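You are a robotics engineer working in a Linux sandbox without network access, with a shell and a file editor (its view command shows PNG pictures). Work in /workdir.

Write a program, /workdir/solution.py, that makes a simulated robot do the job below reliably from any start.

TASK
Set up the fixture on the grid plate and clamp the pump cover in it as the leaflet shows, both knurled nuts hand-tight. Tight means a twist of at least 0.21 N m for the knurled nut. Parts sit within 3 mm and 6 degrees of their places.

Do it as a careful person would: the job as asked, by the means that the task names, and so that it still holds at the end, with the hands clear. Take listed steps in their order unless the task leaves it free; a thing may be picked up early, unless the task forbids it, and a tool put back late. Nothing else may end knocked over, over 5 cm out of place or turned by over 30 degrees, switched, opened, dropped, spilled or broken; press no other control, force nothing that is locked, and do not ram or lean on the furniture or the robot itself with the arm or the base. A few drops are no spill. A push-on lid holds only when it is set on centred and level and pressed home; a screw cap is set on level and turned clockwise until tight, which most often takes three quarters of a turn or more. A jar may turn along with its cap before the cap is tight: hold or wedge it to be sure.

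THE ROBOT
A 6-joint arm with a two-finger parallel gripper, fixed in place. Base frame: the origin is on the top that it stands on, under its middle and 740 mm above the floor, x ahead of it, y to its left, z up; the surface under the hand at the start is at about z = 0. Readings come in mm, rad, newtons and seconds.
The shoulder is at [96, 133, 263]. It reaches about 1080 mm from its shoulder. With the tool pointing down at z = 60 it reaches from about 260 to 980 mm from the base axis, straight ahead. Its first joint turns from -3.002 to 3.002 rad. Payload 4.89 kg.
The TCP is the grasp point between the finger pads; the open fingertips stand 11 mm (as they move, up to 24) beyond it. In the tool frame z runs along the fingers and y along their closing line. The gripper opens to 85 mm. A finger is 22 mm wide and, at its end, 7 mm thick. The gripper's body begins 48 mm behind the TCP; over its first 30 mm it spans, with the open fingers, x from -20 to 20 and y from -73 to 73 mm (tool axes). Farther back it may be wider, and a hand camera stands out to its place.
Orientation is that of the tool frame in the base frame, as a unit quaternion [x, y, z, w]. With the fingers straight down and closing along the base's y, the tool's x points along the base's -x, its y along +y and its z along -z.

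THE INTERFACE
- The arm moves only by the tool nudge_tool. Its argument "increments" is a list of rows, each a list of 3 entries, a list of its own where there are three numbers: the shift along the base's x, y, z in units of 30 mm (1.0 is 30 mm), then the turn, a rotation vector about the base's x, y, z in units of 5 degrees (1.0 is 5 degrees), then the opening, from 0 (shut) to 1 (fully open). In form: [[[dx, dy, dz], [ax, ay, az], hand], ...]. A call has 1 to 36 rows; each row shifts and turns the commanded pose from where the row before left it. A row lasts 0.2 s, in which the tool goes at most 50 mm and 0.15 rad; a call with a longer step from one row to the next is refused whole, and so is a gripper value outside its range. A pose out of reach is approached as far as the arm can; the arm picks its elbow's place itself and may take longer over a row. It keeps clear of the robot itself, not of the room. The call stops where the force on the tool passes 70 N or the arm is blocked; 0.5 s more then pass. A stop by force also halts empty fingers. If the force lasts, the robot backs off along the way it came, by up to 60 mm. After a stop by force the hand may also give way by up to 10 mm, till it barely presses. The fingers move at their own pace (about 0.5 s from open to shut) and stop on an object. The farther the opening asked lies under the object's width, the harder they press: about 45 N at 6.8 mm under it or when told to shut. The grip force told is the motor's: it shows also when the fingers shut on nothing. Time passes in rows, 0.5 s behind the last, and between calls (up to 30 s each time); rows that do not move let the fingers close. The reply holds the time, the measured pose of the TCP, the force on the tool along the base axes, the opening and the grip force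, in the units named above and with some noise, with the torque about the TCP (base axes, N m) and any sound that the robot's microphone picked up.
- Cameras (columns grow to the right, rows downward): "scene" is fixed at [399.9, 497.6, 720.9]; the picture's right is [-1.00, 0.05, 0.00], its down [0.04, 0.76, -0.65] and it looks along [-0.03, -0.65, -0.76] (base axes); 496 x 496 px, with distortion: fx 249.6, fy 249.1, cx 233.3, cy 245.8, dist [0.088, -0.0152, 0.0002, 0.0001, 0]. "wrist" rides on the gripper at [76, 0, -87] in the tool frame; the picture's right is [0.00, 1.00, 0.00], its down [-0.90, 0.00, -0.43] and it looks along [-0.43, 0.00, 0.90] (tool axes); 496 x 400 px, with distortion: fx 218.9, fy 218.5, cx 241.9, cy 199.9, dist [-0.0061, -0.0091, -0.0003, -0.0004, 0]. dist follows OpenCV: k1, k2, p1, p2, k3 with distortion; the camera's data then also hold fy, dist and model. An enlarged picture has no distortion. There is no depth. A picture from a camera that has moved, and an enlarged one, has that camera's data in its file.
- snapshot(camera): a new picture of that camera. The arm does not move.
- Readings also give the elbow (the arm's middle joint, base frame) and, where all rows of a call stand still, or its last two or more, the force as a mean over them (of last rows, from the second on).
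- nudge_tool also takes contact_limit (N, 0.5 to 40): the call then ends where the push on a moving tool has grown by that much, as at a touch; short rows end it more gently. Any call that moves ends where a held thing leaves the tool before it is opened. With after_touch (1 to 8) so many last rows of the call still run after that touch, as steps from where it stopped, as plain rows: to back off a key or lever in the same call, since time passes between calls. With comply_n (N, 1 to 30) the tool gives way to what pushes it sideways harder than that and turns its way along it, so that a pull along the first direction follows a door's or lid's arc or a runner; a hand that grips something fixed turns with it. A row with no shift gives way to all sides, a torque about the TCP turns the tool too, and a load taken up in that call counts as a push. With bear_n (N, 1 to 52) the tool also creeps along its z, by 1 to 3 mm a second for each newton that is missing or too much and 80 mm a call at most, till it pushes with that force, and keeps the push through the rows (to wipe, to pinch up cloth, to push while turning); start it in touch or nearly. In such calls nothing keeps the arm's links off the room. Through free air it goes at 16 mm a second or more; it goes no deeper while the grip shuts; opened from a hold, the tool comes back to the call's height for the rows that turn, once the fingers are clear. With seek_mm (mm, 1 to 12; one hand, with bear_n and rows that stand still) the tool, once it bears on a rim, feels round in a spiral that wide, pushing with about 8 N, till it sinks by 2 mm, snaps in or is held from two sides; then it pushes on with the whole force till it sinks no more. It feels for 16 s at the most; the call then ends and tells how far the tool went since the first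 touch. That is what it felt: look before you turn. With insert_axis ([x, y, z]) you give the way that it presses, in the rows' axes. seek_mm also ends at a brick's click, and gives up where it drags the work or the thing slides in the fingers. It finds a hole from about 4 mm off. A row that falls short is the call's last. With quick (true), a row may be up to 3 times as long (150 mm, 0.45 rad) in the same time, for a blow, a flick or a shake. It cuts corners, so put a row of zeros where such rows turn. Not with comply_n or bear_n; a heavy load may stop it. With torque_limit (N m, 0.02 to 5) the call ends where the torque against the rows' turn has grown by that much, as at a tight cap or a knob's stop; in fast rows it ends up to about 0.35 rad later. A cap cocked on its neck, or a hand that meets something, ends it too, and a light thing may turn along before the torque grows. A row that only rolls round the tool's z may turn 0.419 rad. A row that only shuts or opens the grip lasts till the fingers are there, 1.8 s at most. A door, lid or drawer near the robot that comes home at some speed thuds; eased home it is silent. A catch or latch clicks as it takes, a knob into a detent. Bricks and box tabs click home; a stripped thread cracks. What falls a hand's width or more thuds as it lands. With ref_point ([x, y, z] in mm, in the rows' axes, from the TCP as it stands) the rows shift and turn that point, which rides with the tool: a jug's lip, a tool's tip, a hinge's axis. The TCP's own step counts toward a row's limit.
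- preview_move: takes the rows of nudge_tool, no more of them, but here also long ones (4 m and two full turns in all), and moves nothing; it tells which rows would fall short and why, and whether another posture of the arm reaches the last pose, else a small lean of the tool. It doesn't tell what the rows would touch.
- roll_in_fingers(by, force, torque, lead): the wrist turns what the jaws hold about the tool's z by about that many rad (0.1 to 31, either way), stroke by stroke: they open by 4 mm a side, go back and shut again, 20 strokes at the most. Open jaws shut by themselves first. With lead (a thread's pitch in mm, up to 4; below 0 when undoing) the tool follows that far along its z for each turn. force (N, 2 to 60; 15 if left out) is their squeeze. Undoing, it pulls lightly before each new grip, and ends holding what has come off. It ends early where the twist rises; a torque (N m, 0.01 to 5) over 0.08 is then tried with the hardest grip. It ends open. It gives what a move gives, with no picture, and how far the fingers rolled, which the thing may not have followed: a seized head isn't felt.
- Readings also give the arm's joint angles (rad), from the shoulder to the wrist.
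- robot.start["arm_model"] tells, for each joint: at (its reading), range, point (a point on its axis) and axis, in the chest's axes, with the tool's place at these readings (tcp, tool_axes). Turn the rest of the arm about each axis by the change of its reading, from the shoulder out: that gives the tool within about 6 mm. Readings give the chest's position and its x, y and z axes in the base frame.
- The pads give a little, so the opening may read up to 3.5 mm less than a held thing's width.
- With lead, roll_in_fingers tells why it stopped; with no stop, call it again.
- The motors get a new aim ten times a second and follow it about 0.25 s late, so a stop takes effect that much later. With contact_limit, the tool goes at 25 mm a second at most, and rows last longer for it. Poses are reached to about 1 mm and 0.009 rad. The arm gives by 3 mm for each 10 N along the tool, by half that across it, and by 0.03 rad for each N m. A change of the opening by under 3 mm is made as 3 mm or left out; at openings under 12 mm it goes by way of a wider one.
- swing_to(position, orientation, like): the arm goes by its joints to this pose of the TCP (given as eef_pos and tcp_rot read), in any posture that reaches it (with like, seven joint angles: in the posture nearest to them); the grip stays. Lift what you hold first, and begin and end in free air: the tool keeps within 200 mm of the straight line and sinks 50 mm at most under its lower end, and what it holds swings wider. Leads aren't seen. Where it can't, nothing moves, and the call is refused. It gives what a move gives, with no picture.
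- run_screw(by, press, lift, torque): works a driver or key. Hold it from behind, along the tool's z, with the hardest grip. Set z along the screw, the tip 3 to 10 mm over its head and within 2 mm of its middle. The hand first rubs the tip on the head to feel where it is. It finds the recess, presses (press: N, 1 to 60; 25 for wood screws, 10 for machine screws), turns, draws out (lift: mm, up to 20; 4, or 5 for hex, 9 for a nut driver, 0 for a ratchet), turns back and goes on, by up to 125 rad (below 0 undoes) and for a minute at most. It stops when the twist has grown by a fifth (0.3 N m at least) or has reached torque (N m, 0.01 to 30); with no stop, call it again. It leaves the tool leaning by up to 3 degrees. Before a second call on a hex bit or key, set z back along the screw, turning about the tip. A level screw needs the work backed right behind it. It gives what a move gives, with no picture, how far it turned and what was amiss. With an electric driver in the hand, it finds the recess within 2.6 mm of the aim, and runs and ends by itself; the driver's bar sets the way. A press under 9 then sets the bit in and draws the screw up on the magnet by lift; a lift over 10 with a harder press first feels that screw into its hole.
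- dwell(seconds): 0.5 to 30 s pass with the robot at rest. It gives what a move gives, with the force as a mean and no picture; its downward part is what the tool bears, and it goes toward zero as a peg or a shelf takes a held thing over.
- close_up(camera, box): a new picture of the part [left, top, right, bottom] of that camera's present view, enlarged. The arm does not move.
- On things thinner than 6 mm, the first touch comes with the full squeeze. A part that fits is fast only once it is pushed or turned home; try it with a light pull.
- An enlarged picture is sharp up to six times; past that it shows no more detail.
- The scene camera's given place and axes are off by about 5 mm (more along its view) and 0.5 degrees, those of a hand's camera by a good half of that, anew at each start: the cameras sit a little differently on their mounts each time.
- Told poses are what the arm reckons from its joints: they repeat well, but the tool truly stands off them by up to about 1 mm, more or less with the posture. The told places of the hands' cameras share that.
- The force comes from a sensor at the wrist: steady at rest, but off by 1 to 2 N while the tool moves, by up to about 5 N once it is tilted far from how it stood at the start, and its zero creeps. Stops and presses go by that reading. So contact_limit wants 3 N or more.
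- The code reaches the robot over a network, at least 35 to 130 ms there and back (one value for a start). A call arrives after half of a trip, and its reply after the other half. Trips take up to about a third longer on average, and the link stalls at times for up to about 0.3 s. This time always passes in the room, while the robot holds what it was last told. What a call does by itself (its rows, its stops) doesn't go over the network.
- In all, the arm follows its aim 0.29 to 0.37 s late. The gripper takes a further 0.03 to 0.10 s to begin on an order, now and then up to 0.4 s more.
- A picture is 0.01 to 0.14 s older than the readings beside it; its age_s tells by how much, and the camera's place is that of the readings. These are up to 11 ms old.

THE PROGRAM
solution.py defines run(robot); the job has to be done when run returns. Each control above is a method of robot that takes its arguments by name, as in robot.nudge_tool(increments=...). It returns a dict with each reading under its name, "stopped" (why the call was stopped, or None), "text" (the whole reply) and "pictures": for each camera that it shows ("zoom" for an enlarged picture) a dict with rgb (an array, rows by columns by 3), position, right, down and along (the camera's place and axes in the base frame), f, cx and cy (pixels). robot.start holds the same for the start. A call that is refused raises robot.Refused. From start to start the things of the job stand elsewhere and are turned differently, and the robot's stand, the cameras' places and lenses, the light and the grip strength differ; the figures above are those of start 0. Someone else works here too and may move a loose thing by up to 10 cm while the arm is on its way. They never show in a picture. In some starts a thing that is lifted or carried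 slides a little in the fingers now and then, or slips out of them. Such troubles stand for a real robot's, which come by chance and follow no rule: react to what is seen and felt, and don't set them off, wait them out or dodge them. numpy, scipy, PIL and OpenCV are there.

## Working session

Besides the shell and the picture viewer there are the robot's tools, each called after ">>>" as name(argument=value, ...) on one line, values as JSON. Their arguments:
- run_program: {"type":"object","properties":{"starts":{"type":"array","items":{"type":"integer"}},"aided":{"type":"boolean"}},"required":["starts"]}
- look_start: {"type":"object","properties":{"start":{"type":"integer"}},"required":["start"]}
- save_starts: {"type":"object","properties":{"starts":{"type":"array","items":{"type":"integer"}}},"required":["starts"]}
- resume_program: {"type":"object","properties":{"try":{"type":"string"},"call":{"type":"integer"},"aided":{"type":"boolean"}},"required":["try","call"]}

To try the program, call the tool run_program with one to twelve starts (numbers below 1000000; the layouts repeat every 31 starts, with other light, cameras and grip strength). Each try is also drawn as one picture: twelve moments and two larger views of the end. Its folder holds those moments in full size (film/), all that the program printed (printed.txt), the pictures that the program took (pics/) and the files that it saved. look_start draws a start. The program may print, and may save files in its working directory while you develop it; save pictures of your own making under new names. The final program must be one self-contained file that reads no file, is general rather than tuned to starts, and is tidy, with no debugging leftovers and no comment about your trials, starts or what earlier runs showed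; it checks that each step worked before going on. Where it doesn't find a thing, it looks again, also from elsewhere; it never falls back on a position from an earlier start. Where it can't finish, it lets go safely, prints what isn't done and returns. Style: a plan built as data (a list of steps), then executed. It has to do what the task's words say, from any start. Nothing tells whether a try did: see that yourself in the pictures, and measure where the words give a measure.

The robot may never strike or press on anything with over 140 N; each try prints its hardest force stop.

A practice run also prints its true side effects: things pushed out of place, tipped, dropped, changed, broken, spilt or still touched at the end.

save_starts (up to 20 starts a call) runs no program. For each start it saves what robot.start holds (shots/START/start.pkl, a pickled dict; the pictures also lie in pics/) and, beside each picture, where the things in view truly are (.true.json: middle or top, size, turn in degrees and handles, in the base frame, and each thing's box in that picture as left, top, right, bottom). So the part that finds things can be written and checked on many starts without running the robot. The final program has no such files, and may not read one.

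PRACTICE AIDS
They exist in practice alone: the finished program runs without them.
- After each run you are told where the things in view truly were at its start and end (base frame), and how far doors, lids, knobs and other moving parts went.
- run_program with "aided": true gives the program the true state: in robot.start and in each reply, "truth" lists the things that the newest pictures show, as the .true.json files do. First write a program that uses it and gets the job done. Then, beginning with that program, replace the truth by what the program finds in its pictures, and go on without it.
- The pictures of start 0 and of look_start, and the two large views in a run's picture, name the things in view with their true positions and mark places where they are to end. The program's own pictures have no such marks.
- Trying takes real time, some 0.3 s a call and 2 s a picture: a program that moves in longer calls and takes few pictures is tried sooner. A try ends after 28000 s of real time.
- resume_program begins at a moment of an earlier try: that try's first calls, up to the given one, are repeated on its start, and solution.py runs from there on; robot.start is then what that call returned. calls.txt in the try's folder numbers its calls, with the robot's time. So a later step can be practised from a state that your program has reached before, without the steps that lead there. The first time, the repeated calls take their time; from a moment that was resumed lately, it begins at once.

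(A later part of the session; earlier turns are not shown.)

```bash
cd /workdir && cat src/48_room.py && cat src/45_cell.py
```

```text
# ---------------------------------------------------------------- holds and ways

MOST_LEAN = 56 * DEG
RAKE = 28  # how far a part is drawn at a time

# Where a part is to go: into its seat, or else down on the table at that tilt.
Goal = namedtuple("Goal", "place yaws tilt is_seat")
# hold: the tool's pose in the part's frame; the fingers close from opening to width.
Grasp = namedtuple("Grasp", "thing hold opening width goal")


def bite(shape, grip, turn, floors):
    """The hold with that turn that takes most of the part between the fingers, and how much.

    floors: the planes (normal, level) of the part's frame that the fingertips stay above.
    """
    axes, offsets = turn[:3, :3], lattice(within(12), [0], within(12, 0.4))
    tips = grip.contact.mean(0) + offsets @ axes.T
    allowed = np.all([tips @ normal - np.abs(normal @ axes) @ (11, grip.width / 2 + 12, 0) > level
                      for normal, level in floors], 0)
    wider = shape.cloud[np.abs((shape.cloud - tips[0]) @ axes[:, 1]) > grip.width / 2 + 0.7]
    local = (wider - tips[:, None]) @ axes
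    allowed &= ~((np.abs(local[..., 0]) < 12.5) & (local[..., 2] < 1.5)).any(1)
    local = (grip.contact - tips[:, None]) @ axes
    depth = np.minimum(-local[..., 2] / 6, (10 - np.abs(local[..., 0])) / 2)
    length = 0.5 * np.clip(depth, 0, 1).sum(1) * allowed
    best = np.argmax(np.minimum(length, 22) - 0.1 * np.abs(offsets[:, 0]) - 0.05 * offsets[:, 2]
                     - 9 * ~allowed)
    return pose(tips[best]) @ turn @ pose(-fingertip(grip.width) * UP), length[best]


def floor_of(kind, up):
    """The plane on which a part lies when that direction of its frame points up."""
    return (UP, kind.floor) if up[2] > 0.99 else (up, (kind.shape.cloud @ up).min() + 1.5)


def laid(hold, tilt):
    """The turn that gives a part that tilt, rolled so that the hand is as upright as can be."""
    x, y, _ = hold[:3, 2] + 0.01 * hold[:3, 0]
    return tipped((0, 0, 0), 0, tilt) @ upright((0, 0, 0), -np.arctan2(y, x) * bool(tilt))


def shortfall(kind, hold, width):
    """How far the fingertips reach under the part's floor."""
    return kind.floor - carry(hold, hand_corners(width)[:16])[:, 2].min()


def comfort(gap):
    """What a gap round the hand is worth: the first mm count most."""
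    return 5 * np.sqrt(min(gap, 10)) if gap > 0 else -np.inf


class Room:
    """The room that the arm has among the things, one of them left out."""

    def __init__(self, arm, cell, but=None):
        self.arm, self.cell = arm, cell
        self.points = cell.obstacles(but)
        self.tree = KDTree(self.points[:, :2])

    def gap(self, tool, opening, load=None, under=1.0):
        """The least gap round the arm and its load, not counting what is that far under them."""
        posture = self.arm.posture(tool)
        if posture is None:
            return -np.inf
        heights = carry(tool, hand_corners(opening))[:, 2] - self.cell.table
        solids, lowest = [(tool, hand_boxes(opening))], heights.min()
        if load:
            solids.append((tool @ load.held, load.shape.box))
            underside = carry(tool @ load.held, load.shape.cloud)[:, 2].min()
            lowest = min(lowest, underside - self.cell.table)
        near = self.points[self.tree.query_ball_point(tool[:2, 3], 190)]
        near = near[near[:, 2] > self.cell.table + lowest - under]
        leaflet = self.cell.leaflet
        gaps = [heights[48:].min() - 6, lowest if lowest < under - 1 else np.inf]
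        for at, boxes in solids:
            gaps += [box_gap(carry(inverse(at), near), boxes),
                     box_gap(carry(inverse(at), leaflet), boxes) - 10]
        for start, end, radius in posture.rods:
            low = min(start[2], end[2]) - radius - self.cell.table
            gaps += [low - 15, rod_gap(leaflet, start, end, radius) - 10]
            if low < 100:
                gaps.append(rod_gap(self.points, start, end, radius) - 10)
        return min(gaps)

    def way(self, start, goal, opening, load):
        """Poses from above start to above goal, as low as a safe gap allows; none if it can't.

        The empty hand keeps above the height of the parts; a load is carried low and slowly.
        """
        if self.arm.posture(goal) is None:
            return []
        stride, margin, least = (20, 12, 0) if load else (40, 14, 105)
        poses, lifts = self.arm.path(goal, start, stride), []
        for tool in poses:
            low = max(self.cell.table + least - tool[2, 3], 0)
            lifts.append(next((lift for lift in np.arange(low, 300, 6) if self.gap(
                shifted(tool, lift * UP), opening, load, margin + 1) > margin), None))
            if lifts[-1] is None:
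                return []
        steps = np.abs(np.subtract.outer(*2 * [np.arange(len(poses))]))
        lifts = (np.array(lifts) - 0.7 * stride * np.maximum(steps - 1, 0)).max(1)
        return [shifted(tool, lift * UP) for tool, lift in zip(poses, lifts)]

    def placing(self, kind, hold, width, goal, near):
        """The merit of the best pose at the goal for a part held so, and that pose.

        near: a pose of the tool from which the wrist should not have to turn far.
        """
        roll, options, best = self.arm.posture(near), [], (-np.inf, None)
        above = goal.is_seat * max(shortfall(kind, hold, width), 0) * UP
        for yaw in goal.yaws:
            at = upright(goal.place, yaw) @ laid(hold, goal.tilt)
            at = at if goal.is_seat else kind.shape.resting(at, goal.place)
            tool = shifted(at @ hold, above)
            posture = self.arm.posture(tool)
            if posture and -tool[2, 2] > np.cos(MOST_LEAN + 10 * DEG):
                cost = (0.3 * abs(posture.roll - (roll.roll if roll else 0))
                        + 3 * max(abs(posture.roll) - 2, 0))
                options.append((cost, at, tool))
        for cost, at, tool in sorted(options, key=first):
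            if comfort(10) - cost > best[0] and self.arm.has_play(tool):
                best = max(best, (comfort(self.gap(tool, width + 8)) - cost, at), key=first)
        return best

    def grasp(self, thing, grips, goal, allowed=None, straight=False):
        """The best grasp that takes the thing to the goal, if there is one.

        allowed: a further test of the tool's pose and opening; straight: along the part's axis.
        """
        kind, up = thing.kind, thing.at[2, :3]
        options, best = [], (-np.inf, None)
        for rank, grip in enumerate(grips):
            for turn in grip.turns:
                if -up @ turn[:3, 2] > np.cos(MOST_LEAN) and not (straight and turn[2, 2] > -0.999):
                    up_at_goal = laid(turn, goal.tilt)[2, :3]
                    leans = np.arccos(np.clip(-turn[:3, 2] @ np.c_[up, up_at_goal], -1, 1))
                    if leans.max() < MOST_LEAN:
                        options.append(((14 * leans + 8 * leans ** 2).sum() + rank, grip, turn,
                                        up_at_goal))
        for cost, grip, turn, up_at_goal in sorted(options, key=first):
            if 2 * comfort(10) + min(0.35 * len(grip.contact), 8) - cost < best[0] + 1:
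                continue
            floors = [floor_of(kind, up), floor_of(kind, up_at_goal)]
            if goal.is_seat and up[2] < 0.7:
                floors[1] = (UP, kind.floor - 6)
            hold, length = bite(kind.shape, grip, turn, floors)
            tool = thing.at @ hold
            if length < 1.5 or straight and apart(hold[:3, 3], UP) > 1:
                continue
            if not self.arm.has_play(tool):
                continue
            gap = self.gap(tool, grip.width + 6)
            merit = comfort(gap) + min(length, 8) - cost
            if merit + comfort(10) > best[0]:
                merit += self.placing(kind, hold, grip.width, goal, tool)[0]
                merit -= 0.4 * abs(self.arm.posture(tool).roll)
                opening = grip.width + np.clip(gap + 4, 6, 14)
                if merit > best[0] and (not allowed or allowed(tool, opening)):
                    best = (merit, Grasp(thing, hold, opening, grip.width, goal))
        return best[1]

    def stopovers(self, thing, goals, seat, allowed):
        """The goals, with only those yaws from which a lying thing could go on to its seat."""
        for goal in goals:
            poses = [thing.shape.resting(tipped((0, 0, 0), yaw, goal.tilt), goal.place)
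                     for yaw in goal.yaws]
            onward = [bool(self.grasp(Thing(thing.name, at), thing.kind.grips, seat, allowed))
                      for at in poses]
            if any(onward):
                yield goal._replace(yaws=goal.yaws[onward])

    def raking(self, thing):
        """The tool's pose with shut fingers on the thing, and the shift that frees that best."""
        cloud, best = thing.cloud, (-np.inf, None, None)
        top = cloud[cloud[:, 2] > cloud[:, 2].max() - 1.5].mean(0)
        walls = np.r_[self.points, self.cell.leaflet]
        walls = KDTree(walls[walls[:, 2] > cloud[:, 2].min() + 3, :2])
        for heading in ROUND:
            way = carry(upright((0, 0, 0), heading), (RAKE, 0, 0))
            freed = sum(np.sqrt(np.minimum(walls.query((cloud + share * way)[:, :2])[0], 40)).mean()
                        for share in (0.3, 1))
            for yaw in ROUND:
                tool = hand_pose(top + 0.2 * way + fingertip(0) * UP, yaw)
                if 10 * freed + comfort(10) > best[0] and self.arm.has_play(tool):
                    gap = min(self.gap(tool, 0), self.gap(shifted(tool, way), 0))
                    best = max(best, (10 * freed + comfort(gap), tool, way), key=first)
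        return best[1:]


# ---------------------------------------------------------------- what stands where

def attitudes(kind, tilt):
    """The turns, a step apart, that a part can have at that tilt in degrees."""
    if not kind.repeat:
        return [tipped((0, 0, 0), yaw, tilt * DEG) for yaw in (ROUND if tilt % 180 else [0])]
    sides = np.linspace(0, 2 * np.pi, max(round(20 * np.sin(tilt * DEG)), 1), endpoint=False)
    return [tipped((0, 0, 0), yaw + side, tilt * DEG) @ upright((0, 0, 0), -side)
            for yaw in np.arange(0, kind.repeat, (10 if tilt else 5) * DEG) for side in sides]


class Cell:
    """What is known of the workplace."""

    def __init__(self, plate):
        self.plate = plate
        self.ground = None
        self.leaflet = self.strip = self.furniture = np.zeros((0, 3))
        self.things = []

    @property
    def table(self):
        return self.plate[2, 3] - PLATE_THICK

    def plate_clouds(self):
        clouds = [PLATE.cloud, PLATE_TABS.cloud] + [STUD.cloud + stud for stud in STUDS]
        return [carry(self.plate, cloud) for cloud in clouds]

    def obstacles(self, but=None):
        """Points on all that stands on the table, the leaflet apart."""
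        return np.concatenate([self.furniture, *self.plate_clouds()]
                              + [thing.cloud for thing in self.things if thing is not but])

    def furnish(self):
        """Take in the rack, and the pegs under the washers with their strip."""
        pegs = [np.r_[thing.at[:2, 3], self.table] for thing in self.things
                if thing.name == "thick washer" and thing.at[2, 3] > self.table + PEG_SHOULDER - 2]
        if len(pegs) == 2:
            along = np.arctan2(*(pegs[1] - pegs[0])[1::-1])
            self.strip = carry(upright(np.mean(pegs, 0), along), STRIP.cloud)
        self.furniture = np.concatenate([self.ground.blocks(self.things), self.strip]
                                        + [PEG.cloud + peg for peg in pegs])

    def missing(self):
        return Counter(step.kind for step in PLAN) - Counter(thing.name for thing in self.things)

    def blobs(self, views, name):
        """Places where the views show an unexplained patch like such a part."""
        kind, spots = KINDS[name], []
        known = [self.leaflet] + [t.cloud for t in self.things if t.kind.colour == kind.colour]
        known += {"grey": self.plate_clouds(), "brass": [self.strip]}.get(kind.colour, [])
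        for view in views:
            for spot in view.blobs(kind, self.table + BLOB_HEIGHT, known):
                if all(apart(spot, other) > 14 for other in spots):
                    spots.append(spot)
        return spots

    def examine(self, views, name, spot, tilts=None, polish=False):
        """The agreement and the pose of such a part near the spot.

        tilts: those to start from, in degrees; with none, it is taken to stand as laid out.
        """
        kind, fallen, reach = KINDS[name], bool(tilts), 20
        views = [view for view in views
                 if view.shows(spot + lattice([-12, 12], [-12, 12], [0, 20])).mean() > 0.7]
        views = sorted(views, key=lambda view: apart(view.camera[:3, 3], spot))[:3]
        if not views:
            return 0.0, upright(spot)
        rise = PEG_SHOULDER if name == "thick washer" else 0
        if fallen:
            obstacles = self.obstacles()
            below = obstacles[apart(obstacles, spot) < reach + np.ptp(kind.shape.cloud[:, 0]) / 2]
            rise = max(rise, below[:, 2].max(initial=0) - self.table)
        guesses = [kind.shape.resting(turn, np.r_[spot[:2], self.table + level])
                   for level in np.arange(0, rise + PLATE_THICK / 2, PLATE_THICK)
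                   for tilt in tilts or [0] for turn in attitudes(kind, tilt)]
        shifts = lattice(within(reach), within(reach), within(min(rise, PLATE_THICK / 2), 1.75))
        sway = 0.2 if fallen else 0.004
        spread = (2, 2, 2 if rise or fallen else 0.3, sway, sway, 0.1)
        score, at = seek(views, kind, guesses, shifts, spread, density=1.5)
        if polish and score > 0.35:
            guesses = [turned(at, turn * UP, carry(at, kind.shape.middle))
                       for turn in within(8, 4) * DEG]
            shifts = lattice(within(3, 0.5), within(3, 0.5), within(3))
            score, at = max((score, at), seek(views, kind, guesses, shifts, spread), key=first)
        return score, self.settled(kind, at)

    def settled(self, kind, at):
        """The pose, put exactly on the table, a peg or the plate if it nearly lies so."""
        if not kind.repeat:
            at = tipped(at[:3, 3], np.arctan2(at[1, 2], at[0, 2]), tilt_of(at))
        tilt = min(np.radians(kind.rests), key=lambda rest: abs(rest - tilt_of(at)))
        middle = carry(at, kind.shape.middle)
        righted = turned(at, unit(np.cross(UP, at[:3, 2])) * (tilt - tilt_of(at)), middle)
        for level in (0, PEG_SHOULDER, PLATE_THICK):
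            flat = kind.shape.resting(righted, np.r_[middle[:2], self.table + level])
            if (abs(tilt - tilt_of(at)) < 7 * DEG
                    and abs(carry(flat, kind.shape.middle)[2] - middle[2]) < 2.5):
                return flat
        return at

    def is_free(self, thing, slack=2.5):
        """Whether the thing would stand clear of the table, the plate and the other parts."""
        core = carry(thing.at, thing.shape.core)
        if (thing.cloud[:, 2].min() < self.table - slack
                or PLATE.contains(carry(inverse(self.plate), core + slack * UP)).mean() > 0.3):
            return False
        others = [(other.shape, other.at) for other in self.things if other is not thing]
        others += [(PLATE_TABS, self.plate)] + [(STUD, self.plate @ pose(stud)) for stud in STUDS]
        for shape, at in others:
            inside = shape.contains(carry(inverse(at), core))
            around = thing.shape.contains(carry(inverse(thing.at) @ at, shape.core))
            if max(inside.mean(), around.mean()) > 0.1:
                return False
        return True
```

```bash
cd /workdir && cat src/40_eye.py
```

```text
# ---------------------------------------------------------------- pictures

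CLEAR_ROWS = 212  # the hand never shows in the rows of the wrist picture above this one
DIRECTIONS = 12  # that the edges in a picture are sorted into
BLOB_HEIGHT = 14  # over the table, at which a patch of colour is taken to lie

# log(red / green) and log(blue / green), counted from the table's, and how much they vary.
HUES = {"table": (0, 0, 0.045), "grey": (0.14, 0.13, 0.055), "brass": (0.33, -0.42, 0.13),
        "red": (1.0, -0.07, 0.27), "blue": (-0.17, 0.48, 0.13)}


def camera_pose(picture):
    axes = np.transpose([picture[axis] for axis in ("right", "down", "along")])
    return pose(picture["position"], Rotation.from_matrix(axes).as_rotvec())


def disc(radius):
    return cv2.getStructuringElement(cv2.MORPH_ELLIPSE, (2 * int(round(radius)) + 1,) * 2)


class View:
    """An enlarged picture of the wrist camera, with the camera's and the tool's pose."""

    def __init__(self, picture, eye, tool, opening, shrink=1):
        self.picture, self.eye, self.tool, self.opening = picture, eye, tool, opening
        self.focal = picture["f"] / shrink
        self.centre = np.array([picture["cx"], picture["cy"]]) / shrink - 0.5
        self.rgb = cv2.resize(picture["rgb"].astype(np.float32), None, fx=1 / shrink,
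                              fy=1 / shrink, interpolation=cv2.INTER_AREA)
        self.size = np.array(self.rgb.shape[1::-1])
        soft = cv2.GaussianBlur(np.sqrt((self.rgb + 2) / 255), (0, 0), 0.9)
        self.slopes = [cv2.Sobel(soft, -1, *order, scale=1 / 8) for order in ((1, 0), (0, 1))]
        self.grain = 0.002 + 2.5 * np.median(np.linalg.norm(self.slopes[0], axis=-1))
        self._shrunk = {}

    def coarse(self, point, density=1.5):
        """The same view with about so many pixels to a mm at that point."""
        shrink = int(round(self.scale(point) / density))
        if shrink > 1 and shrink not in self._shrunk:
            self._shrunk[shrink] = View(self.picture, self.eye, self.tool, self.opening, shrink)
        return self._shrunk.get(shrink, self)

    @cached_property
    def paints(self):
        """For each colour, where the picture has it."""
        light = np.log(cv2.GaussianBlur(self.rgb, (0, 0), 0.8) + 6) - self.eye.table_light
        hue, level = light[..., ::2] - light[..., 1:2], light.mean(2)
        nearest = np.argmin([np.linalg.norm(hue - centre, axis=-1) / spread
                             for *centre, spread in HUES.values()], 0)
        paints = {name: nearest == index for index, name in enumerate(HUES)}
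        black = paints["table"] & (level < -0.9)
        paints["table"] &= ~black
        paints["grey"] |= black
        paints["pale"] = paints["grey"] & (level > -0.6)
        return {name: mask.astype(np.uint8) for name, mask in paints.items()}

    @cached_property
    def contrasts(self):
        """For each direction, from 0 to 255: where the picture has an edge across it."""
        angles = np.arange(DIRECTIONS, dtype=np.float32) * np.pi / DIRECTIONS
        edges = (self._strength(*self.slopes, n)[1] for n in np.c_[np.cos(angles), np.sin(angles)])
        return [cv2.convertScaleAbs(cv2.GaussianBlur(e, (0, 0), 0.8), alpha=255) for e in edges]

    @property
    def camera(self):
        return self.tool @ self.eye.mount @ self.eye.correction

    def project(self, points):
        local = carry(inverse(self.camera), points)
        return local[..., :2] / np.maximum(local[..., 2:], 1) * self.focal + self.centre

    def ground(self, pixels, z):
        """Where the rays through these pixels meet the level z."""
        flat = (np.asarray(pixels, float) - self.centre) / self.focal
        rays = np.concatenate([flat, np.ones_like(flat[..., :1])], -1) @ self.camera[:3, :3].T
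        origin = self.camera[:3, 3]
        return origin + rays * (z - origin[2]) / np.minimum(rays[..., 2:], -1e-3)

    def scale(self, point):
        """Pixels to a mm at that point."""
        return self.focal / carry(inverse(self.camera), point)[2]

    @staticmethod
    def sample(image, pixels):
        pixels = pixels.astype(np.float32)
        return cv2.remap(image, pixels[..., 0], pixels[..., 1], cv2.INTER_LINEAR,
                         borderMode=cv2.BORDER_REPLICATE)

    def shows(self, points, margin=2):
        """Which points lie in the picture and not behind the hand."""
        points = np.asarray(points, float)
        pixels = self.project(points)
        inside = ((pixels > margin) & (pixels < self.size - 1 - margin)).all(-1)
        local = inverse(self.tool)
        origin = carry(local, self.camera[:3, 3])
        rays = (carry(local, points) - origin)[..., None, :] + 1e-9
        boxes = hand_boxes(self.opening + 2)[:4]
        boxes = np.concatenate([boxes, boxes * (1, -1, 1)])
        a, b = (boxes[:, 0] - origin) / rays, (boxes[:, 1] - origin) / rays
        enter, leave = np.minimum(a, b).max(-1), np.maximum(a, b).min(-1)
        return inside & ~((enter < leave) & (enter < 1) & (leave > 0)).any(-1)

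    def outline(self, shape, at):
        """The shape's edges that this view shows, in the shape's frame."""
        edges = shape.edges(carry(inverse(at), self.camera[:3, 3]))
        return edges[self.shows(carry(at, edges[:, 0]))]

    def trace(self, edges, at):
        """The edges' pixels, and their normals in the picture."""
        pixels = self.project(carry(at, edges[:, 0]))
        along = unit(self.project(carry(at, edges[:, 0] + 0.1 * edges[:, 1])) - pixels)
        return pixels, along @ [[0, 1], [-1, 0]]

    def _strength(self, dx, dy, normal):
        """From 0 to 1: how clearly these slopes are those of an edge with that normal."""
        nx, ny = normal[..., :1], normal[..., 1:]
        slope = np.maximum(np.linalg.norm(dx * nx + dy * ny, axis=-1)
                           - np.linalg.norm(dy * nx - dx * ny, axis=-1), 0)
        return slope, slope ** 2 / (slope ** 2 + self.grain ** 2)

    def snap(self, pixels, normals, reach):
        """The picture's edges near the pixels: how far along the normals, and how clear."""
        steps = np.linspace(-2.5, 2.5, 21) * reach
        probes = pixels[:, None] + steps[:, None] * normals[:, None]
        slope, clear = self._strength(*(self.sample(s, probes) for s in self.slopes),
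                                      normals[:, None])
        near = np.exp(-0.5 * (steps / reach) ** 2)
        weight = (slope * clear) ** 1.5 * near + 1e-9
        return weight @ steps / weight.sum(1), (clear * near).max(1)

    def match(self, edges, at, shifts, paint=None, core=()):
        """For each shift of the pose: the share of the edges that fit, less where the
        points of the core don't have that paint."""
        pixels, normals = self.trace(edges, at)
        middle = carry(at, edges[:, 0].mean(0))
        offsets = self.project(middle + shifts) - self.project(middle)
        low = offsets.min(0)
        size = np.ceil(offsets.max(0) - low).astype(int) + 2

        def mean(images, pixels):
            total = sum(cv2.getRectSubPix(image, size.tolist(), centre.tolist(), None, cv2.CV_32F)
                        for image, centre in zip(images, pixels + low + (size - 1) / 2))
            return map_coordinates(total, (offsets - low).T[::-1], order=1) / len(pixels)

        sectors = np.round(np.arctan2(normals[:, 1], normals[:, 0]) / np.pi * DIRECTIONS)
        share = mean([self.contrasts[int(sector) % DIRECTIONS] for sector in sectors], pixels) / 255
        if len(core):
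            share *= np.minimum(mean([self.paints[paint]] * len(core), self.project(core)) / 0.6, 1)
        return share

    def scores(self, kind, at, shifts):
        """How well a part fits at each shift of its pose, and how many of its edges show."""
        edges, core = self.outline(kind.shape, at), carry(at, kind.shape.core)
        if len(edges) < 12:
            return np.zeros(len(shifts)), 1e-9
        edges, shown = edges[::1 + len(edges) // 120], len(edges)
        return self.match(edges, at, shifts, kind.colour, core[self.shows(core)]), shown

    def agreement(self, kind, at):
        """From 0 to 1: how well a part at that pose explains the picture."""
        edges, core = self.outline(kind.shape, at), carry(at, kind.shape.core)
        core = core[self.shows(core)]
        if len(edges) < 12 or not len(core):
            return 0.0
        painted = self.sample(self.coarse(core[0]).paints[kind.colour],
                              self.coarse(core[0]).project(core)[None]).mean()
        return self.snap(*self.trace(edges, at), 1.0)[1].mean() * min(painted / 0.6, 1)

    def detail(self, points):
        """How much fine print there is on a face, given as a plan of its points."""
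        face = self.sample(np.log(self.rgb.mean(2) + 8), self.project(points))
        fine, broad = (cv2.GaussianBlur(face, (0, 0), sigma) for sigma in (1.5, 6))
        return np.median(np.abs(fine - broad))

    def blobs(self, kind, level, known):
        """Places at that level where there is a patch of the part's colour and about its
        size, outside the known clouds of points."""
        mask = self.paints[kind.colour].copy()
        scale = self.scale(self.ground(self.size / 2, level))
        for cloud in known:
            cloud = cloud[carry(inverse(self.camera), cloud)[:, 2] > 20]
            if not len(cloud):
                continue
            pixels = np.clip(self.project(cloud), -5000, 5000).astype(np.int32)
            cv2.fillConvexPoly(mask, cv2.convexHull(pixels), 0)
        length, width = np.ptp(kind.shape.cloud, axis=0).max(), np.ptp(kind.shape.cloud[:, 1])
        outlines = cv2.findContours(mask, cv2.RETR_LIST, cv2.CHAIN_APPROX_SIMPLE)[0]
        for outline in outlines:
            if cv2.contourArea(outline) < (0.6 * width * scale) ** 2:
                cv2.fillPoly(mask, [outline], 1)

        def depth(mask):
            return cv2.distanceTransform(mask.astype(np.uint8), cv2.DIST_L2, 5) / scale

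        apart_from_broad = mask & (depth(depth(mask) < width) > width)
        spots = []
        for solid, least in product(map(depth, (mask, apart_from_broad)), (0.12, 0.3)):
            cores = (solid > least * width).astype(np.uint8)
            *_, stats, centres = cv2.connectedComponentsWithStats(cores)
            areas = stats[1:, cv2.CC_STAT_AREA] / scale ** 2
            spots += [self.ground(centre, level) for area, centre in zip(areas, centres[1:])
                      if (0.4 - 2 * least) * width ** 2 < area < 2 * length * width]
        return [spot for spot in spots if self.shows(spot)]


def refine(views, shape, at, spread, axes=np.eye(3)):
    """Fit a shape's pose to the edges in the views.

    spread: how far it may be off along and about the axes (columns), in mm and rad.
    """
    start, centre = at, carry(at, shape.middle)
    spread, change = np.array(spread, float), np.zeros(6)

    def moved(change):
        step = change * spread
        return shifted(turned(start, axes @ step[3:], centre), axes @ step[:3])

    for reach in (3, 2, 2, 1.5, 1.2, 1.2):
        rows = [np.zeros((0, 8))]
        for view in views:
            edges = view.outline(shape, at)
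            if len(edges) >= 12:
                pixels, normals = view.trace(edges, at)
                slopes = [((view.project(carry(moved(change + 0.01 * d), edges[:, 0])) - pixels)
                           * normals).sum(1) / 0.01 for d in np.eye(6)]
                rows.append(np.transpose([*view.snap(pixels, normals, reach), *slopes]))
        rows = np.concatenate(rows)
        offsets, clear, slopes, step = rows[:, 0], rows[:, 1], rows[:, 2:], np.zeros(6)
        for _ in range(3):
            misfit = (offsets - slopes @ step) / (0.6 * reach)
            weight = (clear / reach) ** 2 / (1 + misfit ** 2)
            step = np.linalg.solve(slopes.T * weight @ slopes + np.eye(6),
                                   slopes.T * weight @ offsets - change)
        change += step
        at = moved(change)
    return at


def seek(views, kind, guesses, shifts, spread, axes=np.eye(3), density=3.0):
    """The pose, near a guess moved by one of the shifts, at which a part fits the views best.

    Gives its agreement and the pose.
    """
    coarse, rough, fitted = [view.coarse(guesses[0][:3, 3], density) for view in views], [], []
    for at in guesses:
        scores, weights = zip(*(view.scores(kind, at, shifts) for view in coarse))
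        total = np.average(scores, 0, weights) - 0.0005 * np.linalg.norm(shifts, axis=1)
        for _ in range(1 + (len(guesses) < 4)):
            rough.append((total.max(), shifted(at, shifts[total.argmax()])))
            total[np.linalg.norm(shifts - shifts[total.argmax()], axis=1) < 2] = 0
    rough.sort(key=first, reverse=True)
    for score, at in rough[:3]:
        if score > max(0.15, 0.8 * rough[0][0]):
            for stage in (coarse, views) if density < 2 else (views,):
                at = refine(stage, kind.shape, at, spread, axes)
            fitted.append((np.mean([view.agreement(kind, at) for view in views]), at))
    return max(fitted, key=first, default=(0.0, guesses[0]))


class Eye:
    """The wrist camera."""

    def __init__(self, arm):
        self.arm = arm
        picture = arm.robot.start["pictures"]["wrist"]
        self.mount = inverse(arm.at) @ camera_pose(picture)
        self.correction = np.eye(4)
        self.table_light = None
        self.focal, self.centre = picture["f"], np.array([picture["cx"], picture["cy"]])
        self.size = np.array(picture["rgb"].shape[1::-1], float)

    def shoot(self, low, high):
        """A view of that part of the picture, placed where the arm reckons its tool to be."""
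        box = np.r_[np.maximum(low, 0), np.minimum(high, self.size)]
        reply = self.arm.ask("close_up", camera="wrist", box=box.round().astype(int).tolist())
        picture = reply["pictures"]["zoom"]
        tool = pose(self.arm.at[:3, 3], rotvec(camera_pose(picture) @ inverse(self.mount)))
        view = View(picture, self, tool, self.arm.opening)
        if DEBUG: keep_view(view, reply)
        return view

    def look(self, points, margin):
        """A picture of the points and so many mm round them."""
        local = carry(inverse(self.arm.at @ self.mount @ self.correction), np.atleast_2d(points))
        depth = np.maximum(local[:, 2:], 30)
        pixels, pad = local[:, :2] / depth * self.focal + self.centre, margin * self.focal / depth
        low = np.clip((pixels - pad).min(0), 0, self.size - 1)
        high = np.clip((pixels + pad).max(0), 0, self.size - 1)
        half = self.size / 2 * np.clip(((high - low) / self.size).max(), 1 / 6, 1)
        middle = np.clip((low + high) / 2, half, self.size - half)
        return self.shoot(middle - half, middle + half)

    def take_table_colour(self, view, plate):
        """Colours are judged against that of the table round the plate."""
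        around = lattice(within(200, 5), within(110, 5), [-PLATE_THICK])
        around = carry(plate, around[(np.abs(around[:, :2]) > (170, 85)).any(1)])
        colours = view.sample(view.rgb, view.project(around[view.shows(around)])[None])[0]
        self.table_light = np.median(np.log(colours + 6), 0)

    def stand(self, point, yaw, distance, slant=0.0, lean=0.0):
        """The tool's pose that has point at that distance, slant off the fingers' direction."""
        tool = hand_pose((0, 0, 0), yaw, lean)
        ray = tool[:3, :3] @ (-np.sin(slant), 0, np.cos(slant))
        return shifted(tool, point - distance * ray - carry(tool, self.mount[:3, 3]))

    def calibrate(self, views, plate, top):
        """Correct the camera's mount by views of the plate, whose top is at z = top.

        Gives the plate's pose and the share of the holes' rims that fits.
        """
        def place(x):
            self.correction = pose(x[:3], x[3:6] / 300)
            return upright((x[6], x[7], top), x[8] / 100)

        x = np.r_[np.zeros(6), plate[:2, 3], 100 * yaw_of(plate)]
        for reach in (0, 3, 2, 1.5, 1.2, 1.2, 1.2):
            plate, seen = place(x), []
            for view in views:
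                rims = GRID_RIMS[view.shows(carry(plate, GRID_RIMS[:, 0]))]
                pixels, normals = view.trace(rims, plate)
                if reach:
                    offsets, clear = view.snap(pixels, normals, reach)
                else:
                    shifts = lattice(within(14, 0.5), within(14, 0.5), [0])
                    shift = shifts[view.match(rims, plate, shifts).argmax()]
                    moved = view.project(carry(plate, rims[:, 0]) + shift) - pixels
                    offsets, clear = (moved * normals).sum(1), np.ones(len(rims))
                seen.append((view, rims[:, 0], pixels, normals, offsets, clear))

            def misfit(x):
                plate = place(x)
                errors = [x[:6] / 3]
                for view, points, pixels, normals, offsets, clear in seen:
                    moved = view.project(carry(plate, points)) - pixels
                    errors.append(clear * ((moved * normals).sum(1) - offsets))
                return np.concatenate(errors)

            x = least_squares(misfit, x, loss="soft_l1", f_scale=0.5 * reach or 3, max_nfev=8).x
        return place(x), np.concatenate([entry[-1] for entry in seen]).mean()


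def best_stamp(layers, step, turn):
    """The cell and the yaw at which points, laid on plans with x down the rows, score most.

    layers: pairs of a plan and its points. The score is the product of the layers' means.
    """
    margin = int(max(np.linalg.norm(points, axis=1).max() for _, points in layers) / step) + 2
    padded = [np.pad(plan.astype(np.float32), margin) for plan, _ in layers]
    (rows, columns), best = layers[0][0].shape, ((0, 0), 0.0, 0.0)
    for yaw in np.arange(0, turn, 1.5 * DEG):
        total = 1.0
        for plan, (_, points) in zip(padded, layers):
            cells = np.round(carry(upright((0, 0, 0), yaw), points) / step).astype(int) + margin
            total = total * sum(plan[i:i + rows, j:j + columns] for i, j, _ in cells) / len(cells)
        if total.max() > best[2]:
            best = (np.unravel_index(total.argmax(), total.shape), yaw, total.max())
    return best


def find_grid(view, z, step=2.0):
    """The pose at which the plate's holes fit the picture best, and the share that is there."""
    corners = view.ground([(0, 0), (view.size[0], 0), view.size, (0, view.size[1])], z)[:, :2]
    below = view.camera[:2, 3]
    low, high = np.maximum(corners.min(0), below - 550), np.minimum(corners.max(0), below + 550)
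    x, y = np.meshgrid(*(np.arange(a, b, step) for a, b in zip(low, high)), indexing="ij")
    pixels = view.project(np.dstack([x, y, np.full_like(x, z)]))
    light = np.log(view.sample(view.rgb.mean(2), pixels) + 8)
    around = cv2.morphologyEx(light, cv2.MORPH_CLOSE, np.ones((int(18 / step),) * 2))
    dark = np.minimum(cv2.GaussianBlur(around - light, (0, 0), 1.0) / 0.5, 1)
    dark *= ((pixels > 0) & (pixels < view.size)).all(-1)
    spots = np.maximum(dark - 2 * cv2.blur(dark, (int(40 / step),) * 2) + 0.2, 0) * (dark > 0.3)
    cell, yaw, share = best_stamp([(spots, GRID)], step, np.pi)
    return upright((x[cell], y[cell], z), yaw), share


class Ground:
    """A plan of the table round the plate, made from views."""

    STEP = 4

    def __init__(self, views, plate):
        steps = within(680, self.STEP)
        cells = plate[:3, 3] + lattice(steps, steps, [-PLATE_THICK])
        self.cells = cells.reshape(len(steps), len(steps), 3)
        self.on_plate = PLATE.contains(carry(inverse(plate), self.cells + UP), -8)
        self.bare = self._painted(views, 0, "table")
        self.pale = self._painted(views, 0, "pale")
        self.patches = {colour: self.cells[self._painted(views, BLOB_HEIGHT, colour)]
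                        for colour in HUES if colour != "table"}
        self.solid = (self._painted(views, 0, "grey", "brass") & ~self.bare
                      & ~self._painted(views, RACK_HEIGHT, "table"))

    def _painted(self, views, height, *paints):
        """The cells that, at that height, have one of these paints in some view."""
        painted = np.zeros(self.cells.shape[:2], bool)
        for view in views:
            pixels = view.project(self.cells + height * UP)
            hit = view.sample(sum(view.paints[paint] for paint in paints), pixels) > 0.5
            hit &= ((pixels > 0) & (pixels < view.size)).all(-1)
            painted[hit] |= view.shows(self.cells[hit] + height * UP)
        return painted

    def is_new(self, spot, colour):
        """Whether there was nothing of that colour at the spot when the plan was made."""
        return apart(self.patches[colour], spot).min(initial=np.inf) > 6

    def leaflet(self):
        """The leaflet's pose and how well it fits: a straight edge between paper and table."""
        half = LEAFLET_WIDTH / 2
        before = lattice(within(half, 20), [-5], [0])
        beside = lattice([-half - 20, -half - 6, half + 6, half + 20], [-5, 8], [0])
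        behind = lattice(np.linspace(5 - half, half - 5, 16), [5, 50], [0])
        cell, yaw, share = best_stamp([(self.bare, np.r_[before, beside]),
                                       (self.pale & ~self.bare & ~self.on_plate, behind)],
                                      self.STEP, 2 * np.pi)
        return upright(self.cells[cell], yaw), share

    def blocks(self, things):
        """Points on the tops of broad things other than these, such as the rack."""
        solid = (self.solid & ~self.on_plate & (self._room(things) > 5)).astype(np.uint8)
        broad = cv2.dilate(cv2.erode(solid, disc(22 / self.STEP)), disc(32 / self.STEP))
        return self.cells[(solid & broad) > 0] + RACK_HEIGHT * UP

    def _room(self, things):
        """How far each cell is from the nearest of the things."""
        clouds = np.concatenate([thing.cloud[::3, :2] for thing in things] + [[(1e6, 1e6)]])
        return KDTree(clouds).query(self.cells[..., :2], distance_upper_bound=200)[0]

    def clearings(self, things, base, near):
        """Places with bare table round them; the roomy, handy and near ones come first."""
        room = self.STEP * cv2.distanceTransform(self.bare.astype(np.uint8), cv2.DIST_L2, 3)
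        room = np.minimum(room, self._room(things))
        merit = (np.minimum(room, 100) - 0.08 * apart(self.cells, near)
                 - 0.3 * np.maximum(np.abs(apart(self.cells, base) - 520) - 100, 0))
        merit[room < 45] = -np.inf
        while merit.max() > -np.inf:
            spot = self.cells[np.unravel_index(merit.argmax(), merit.shape)]
            merit[apart(self.cells, spot) < 120] = -np.inf
            yield spot
```

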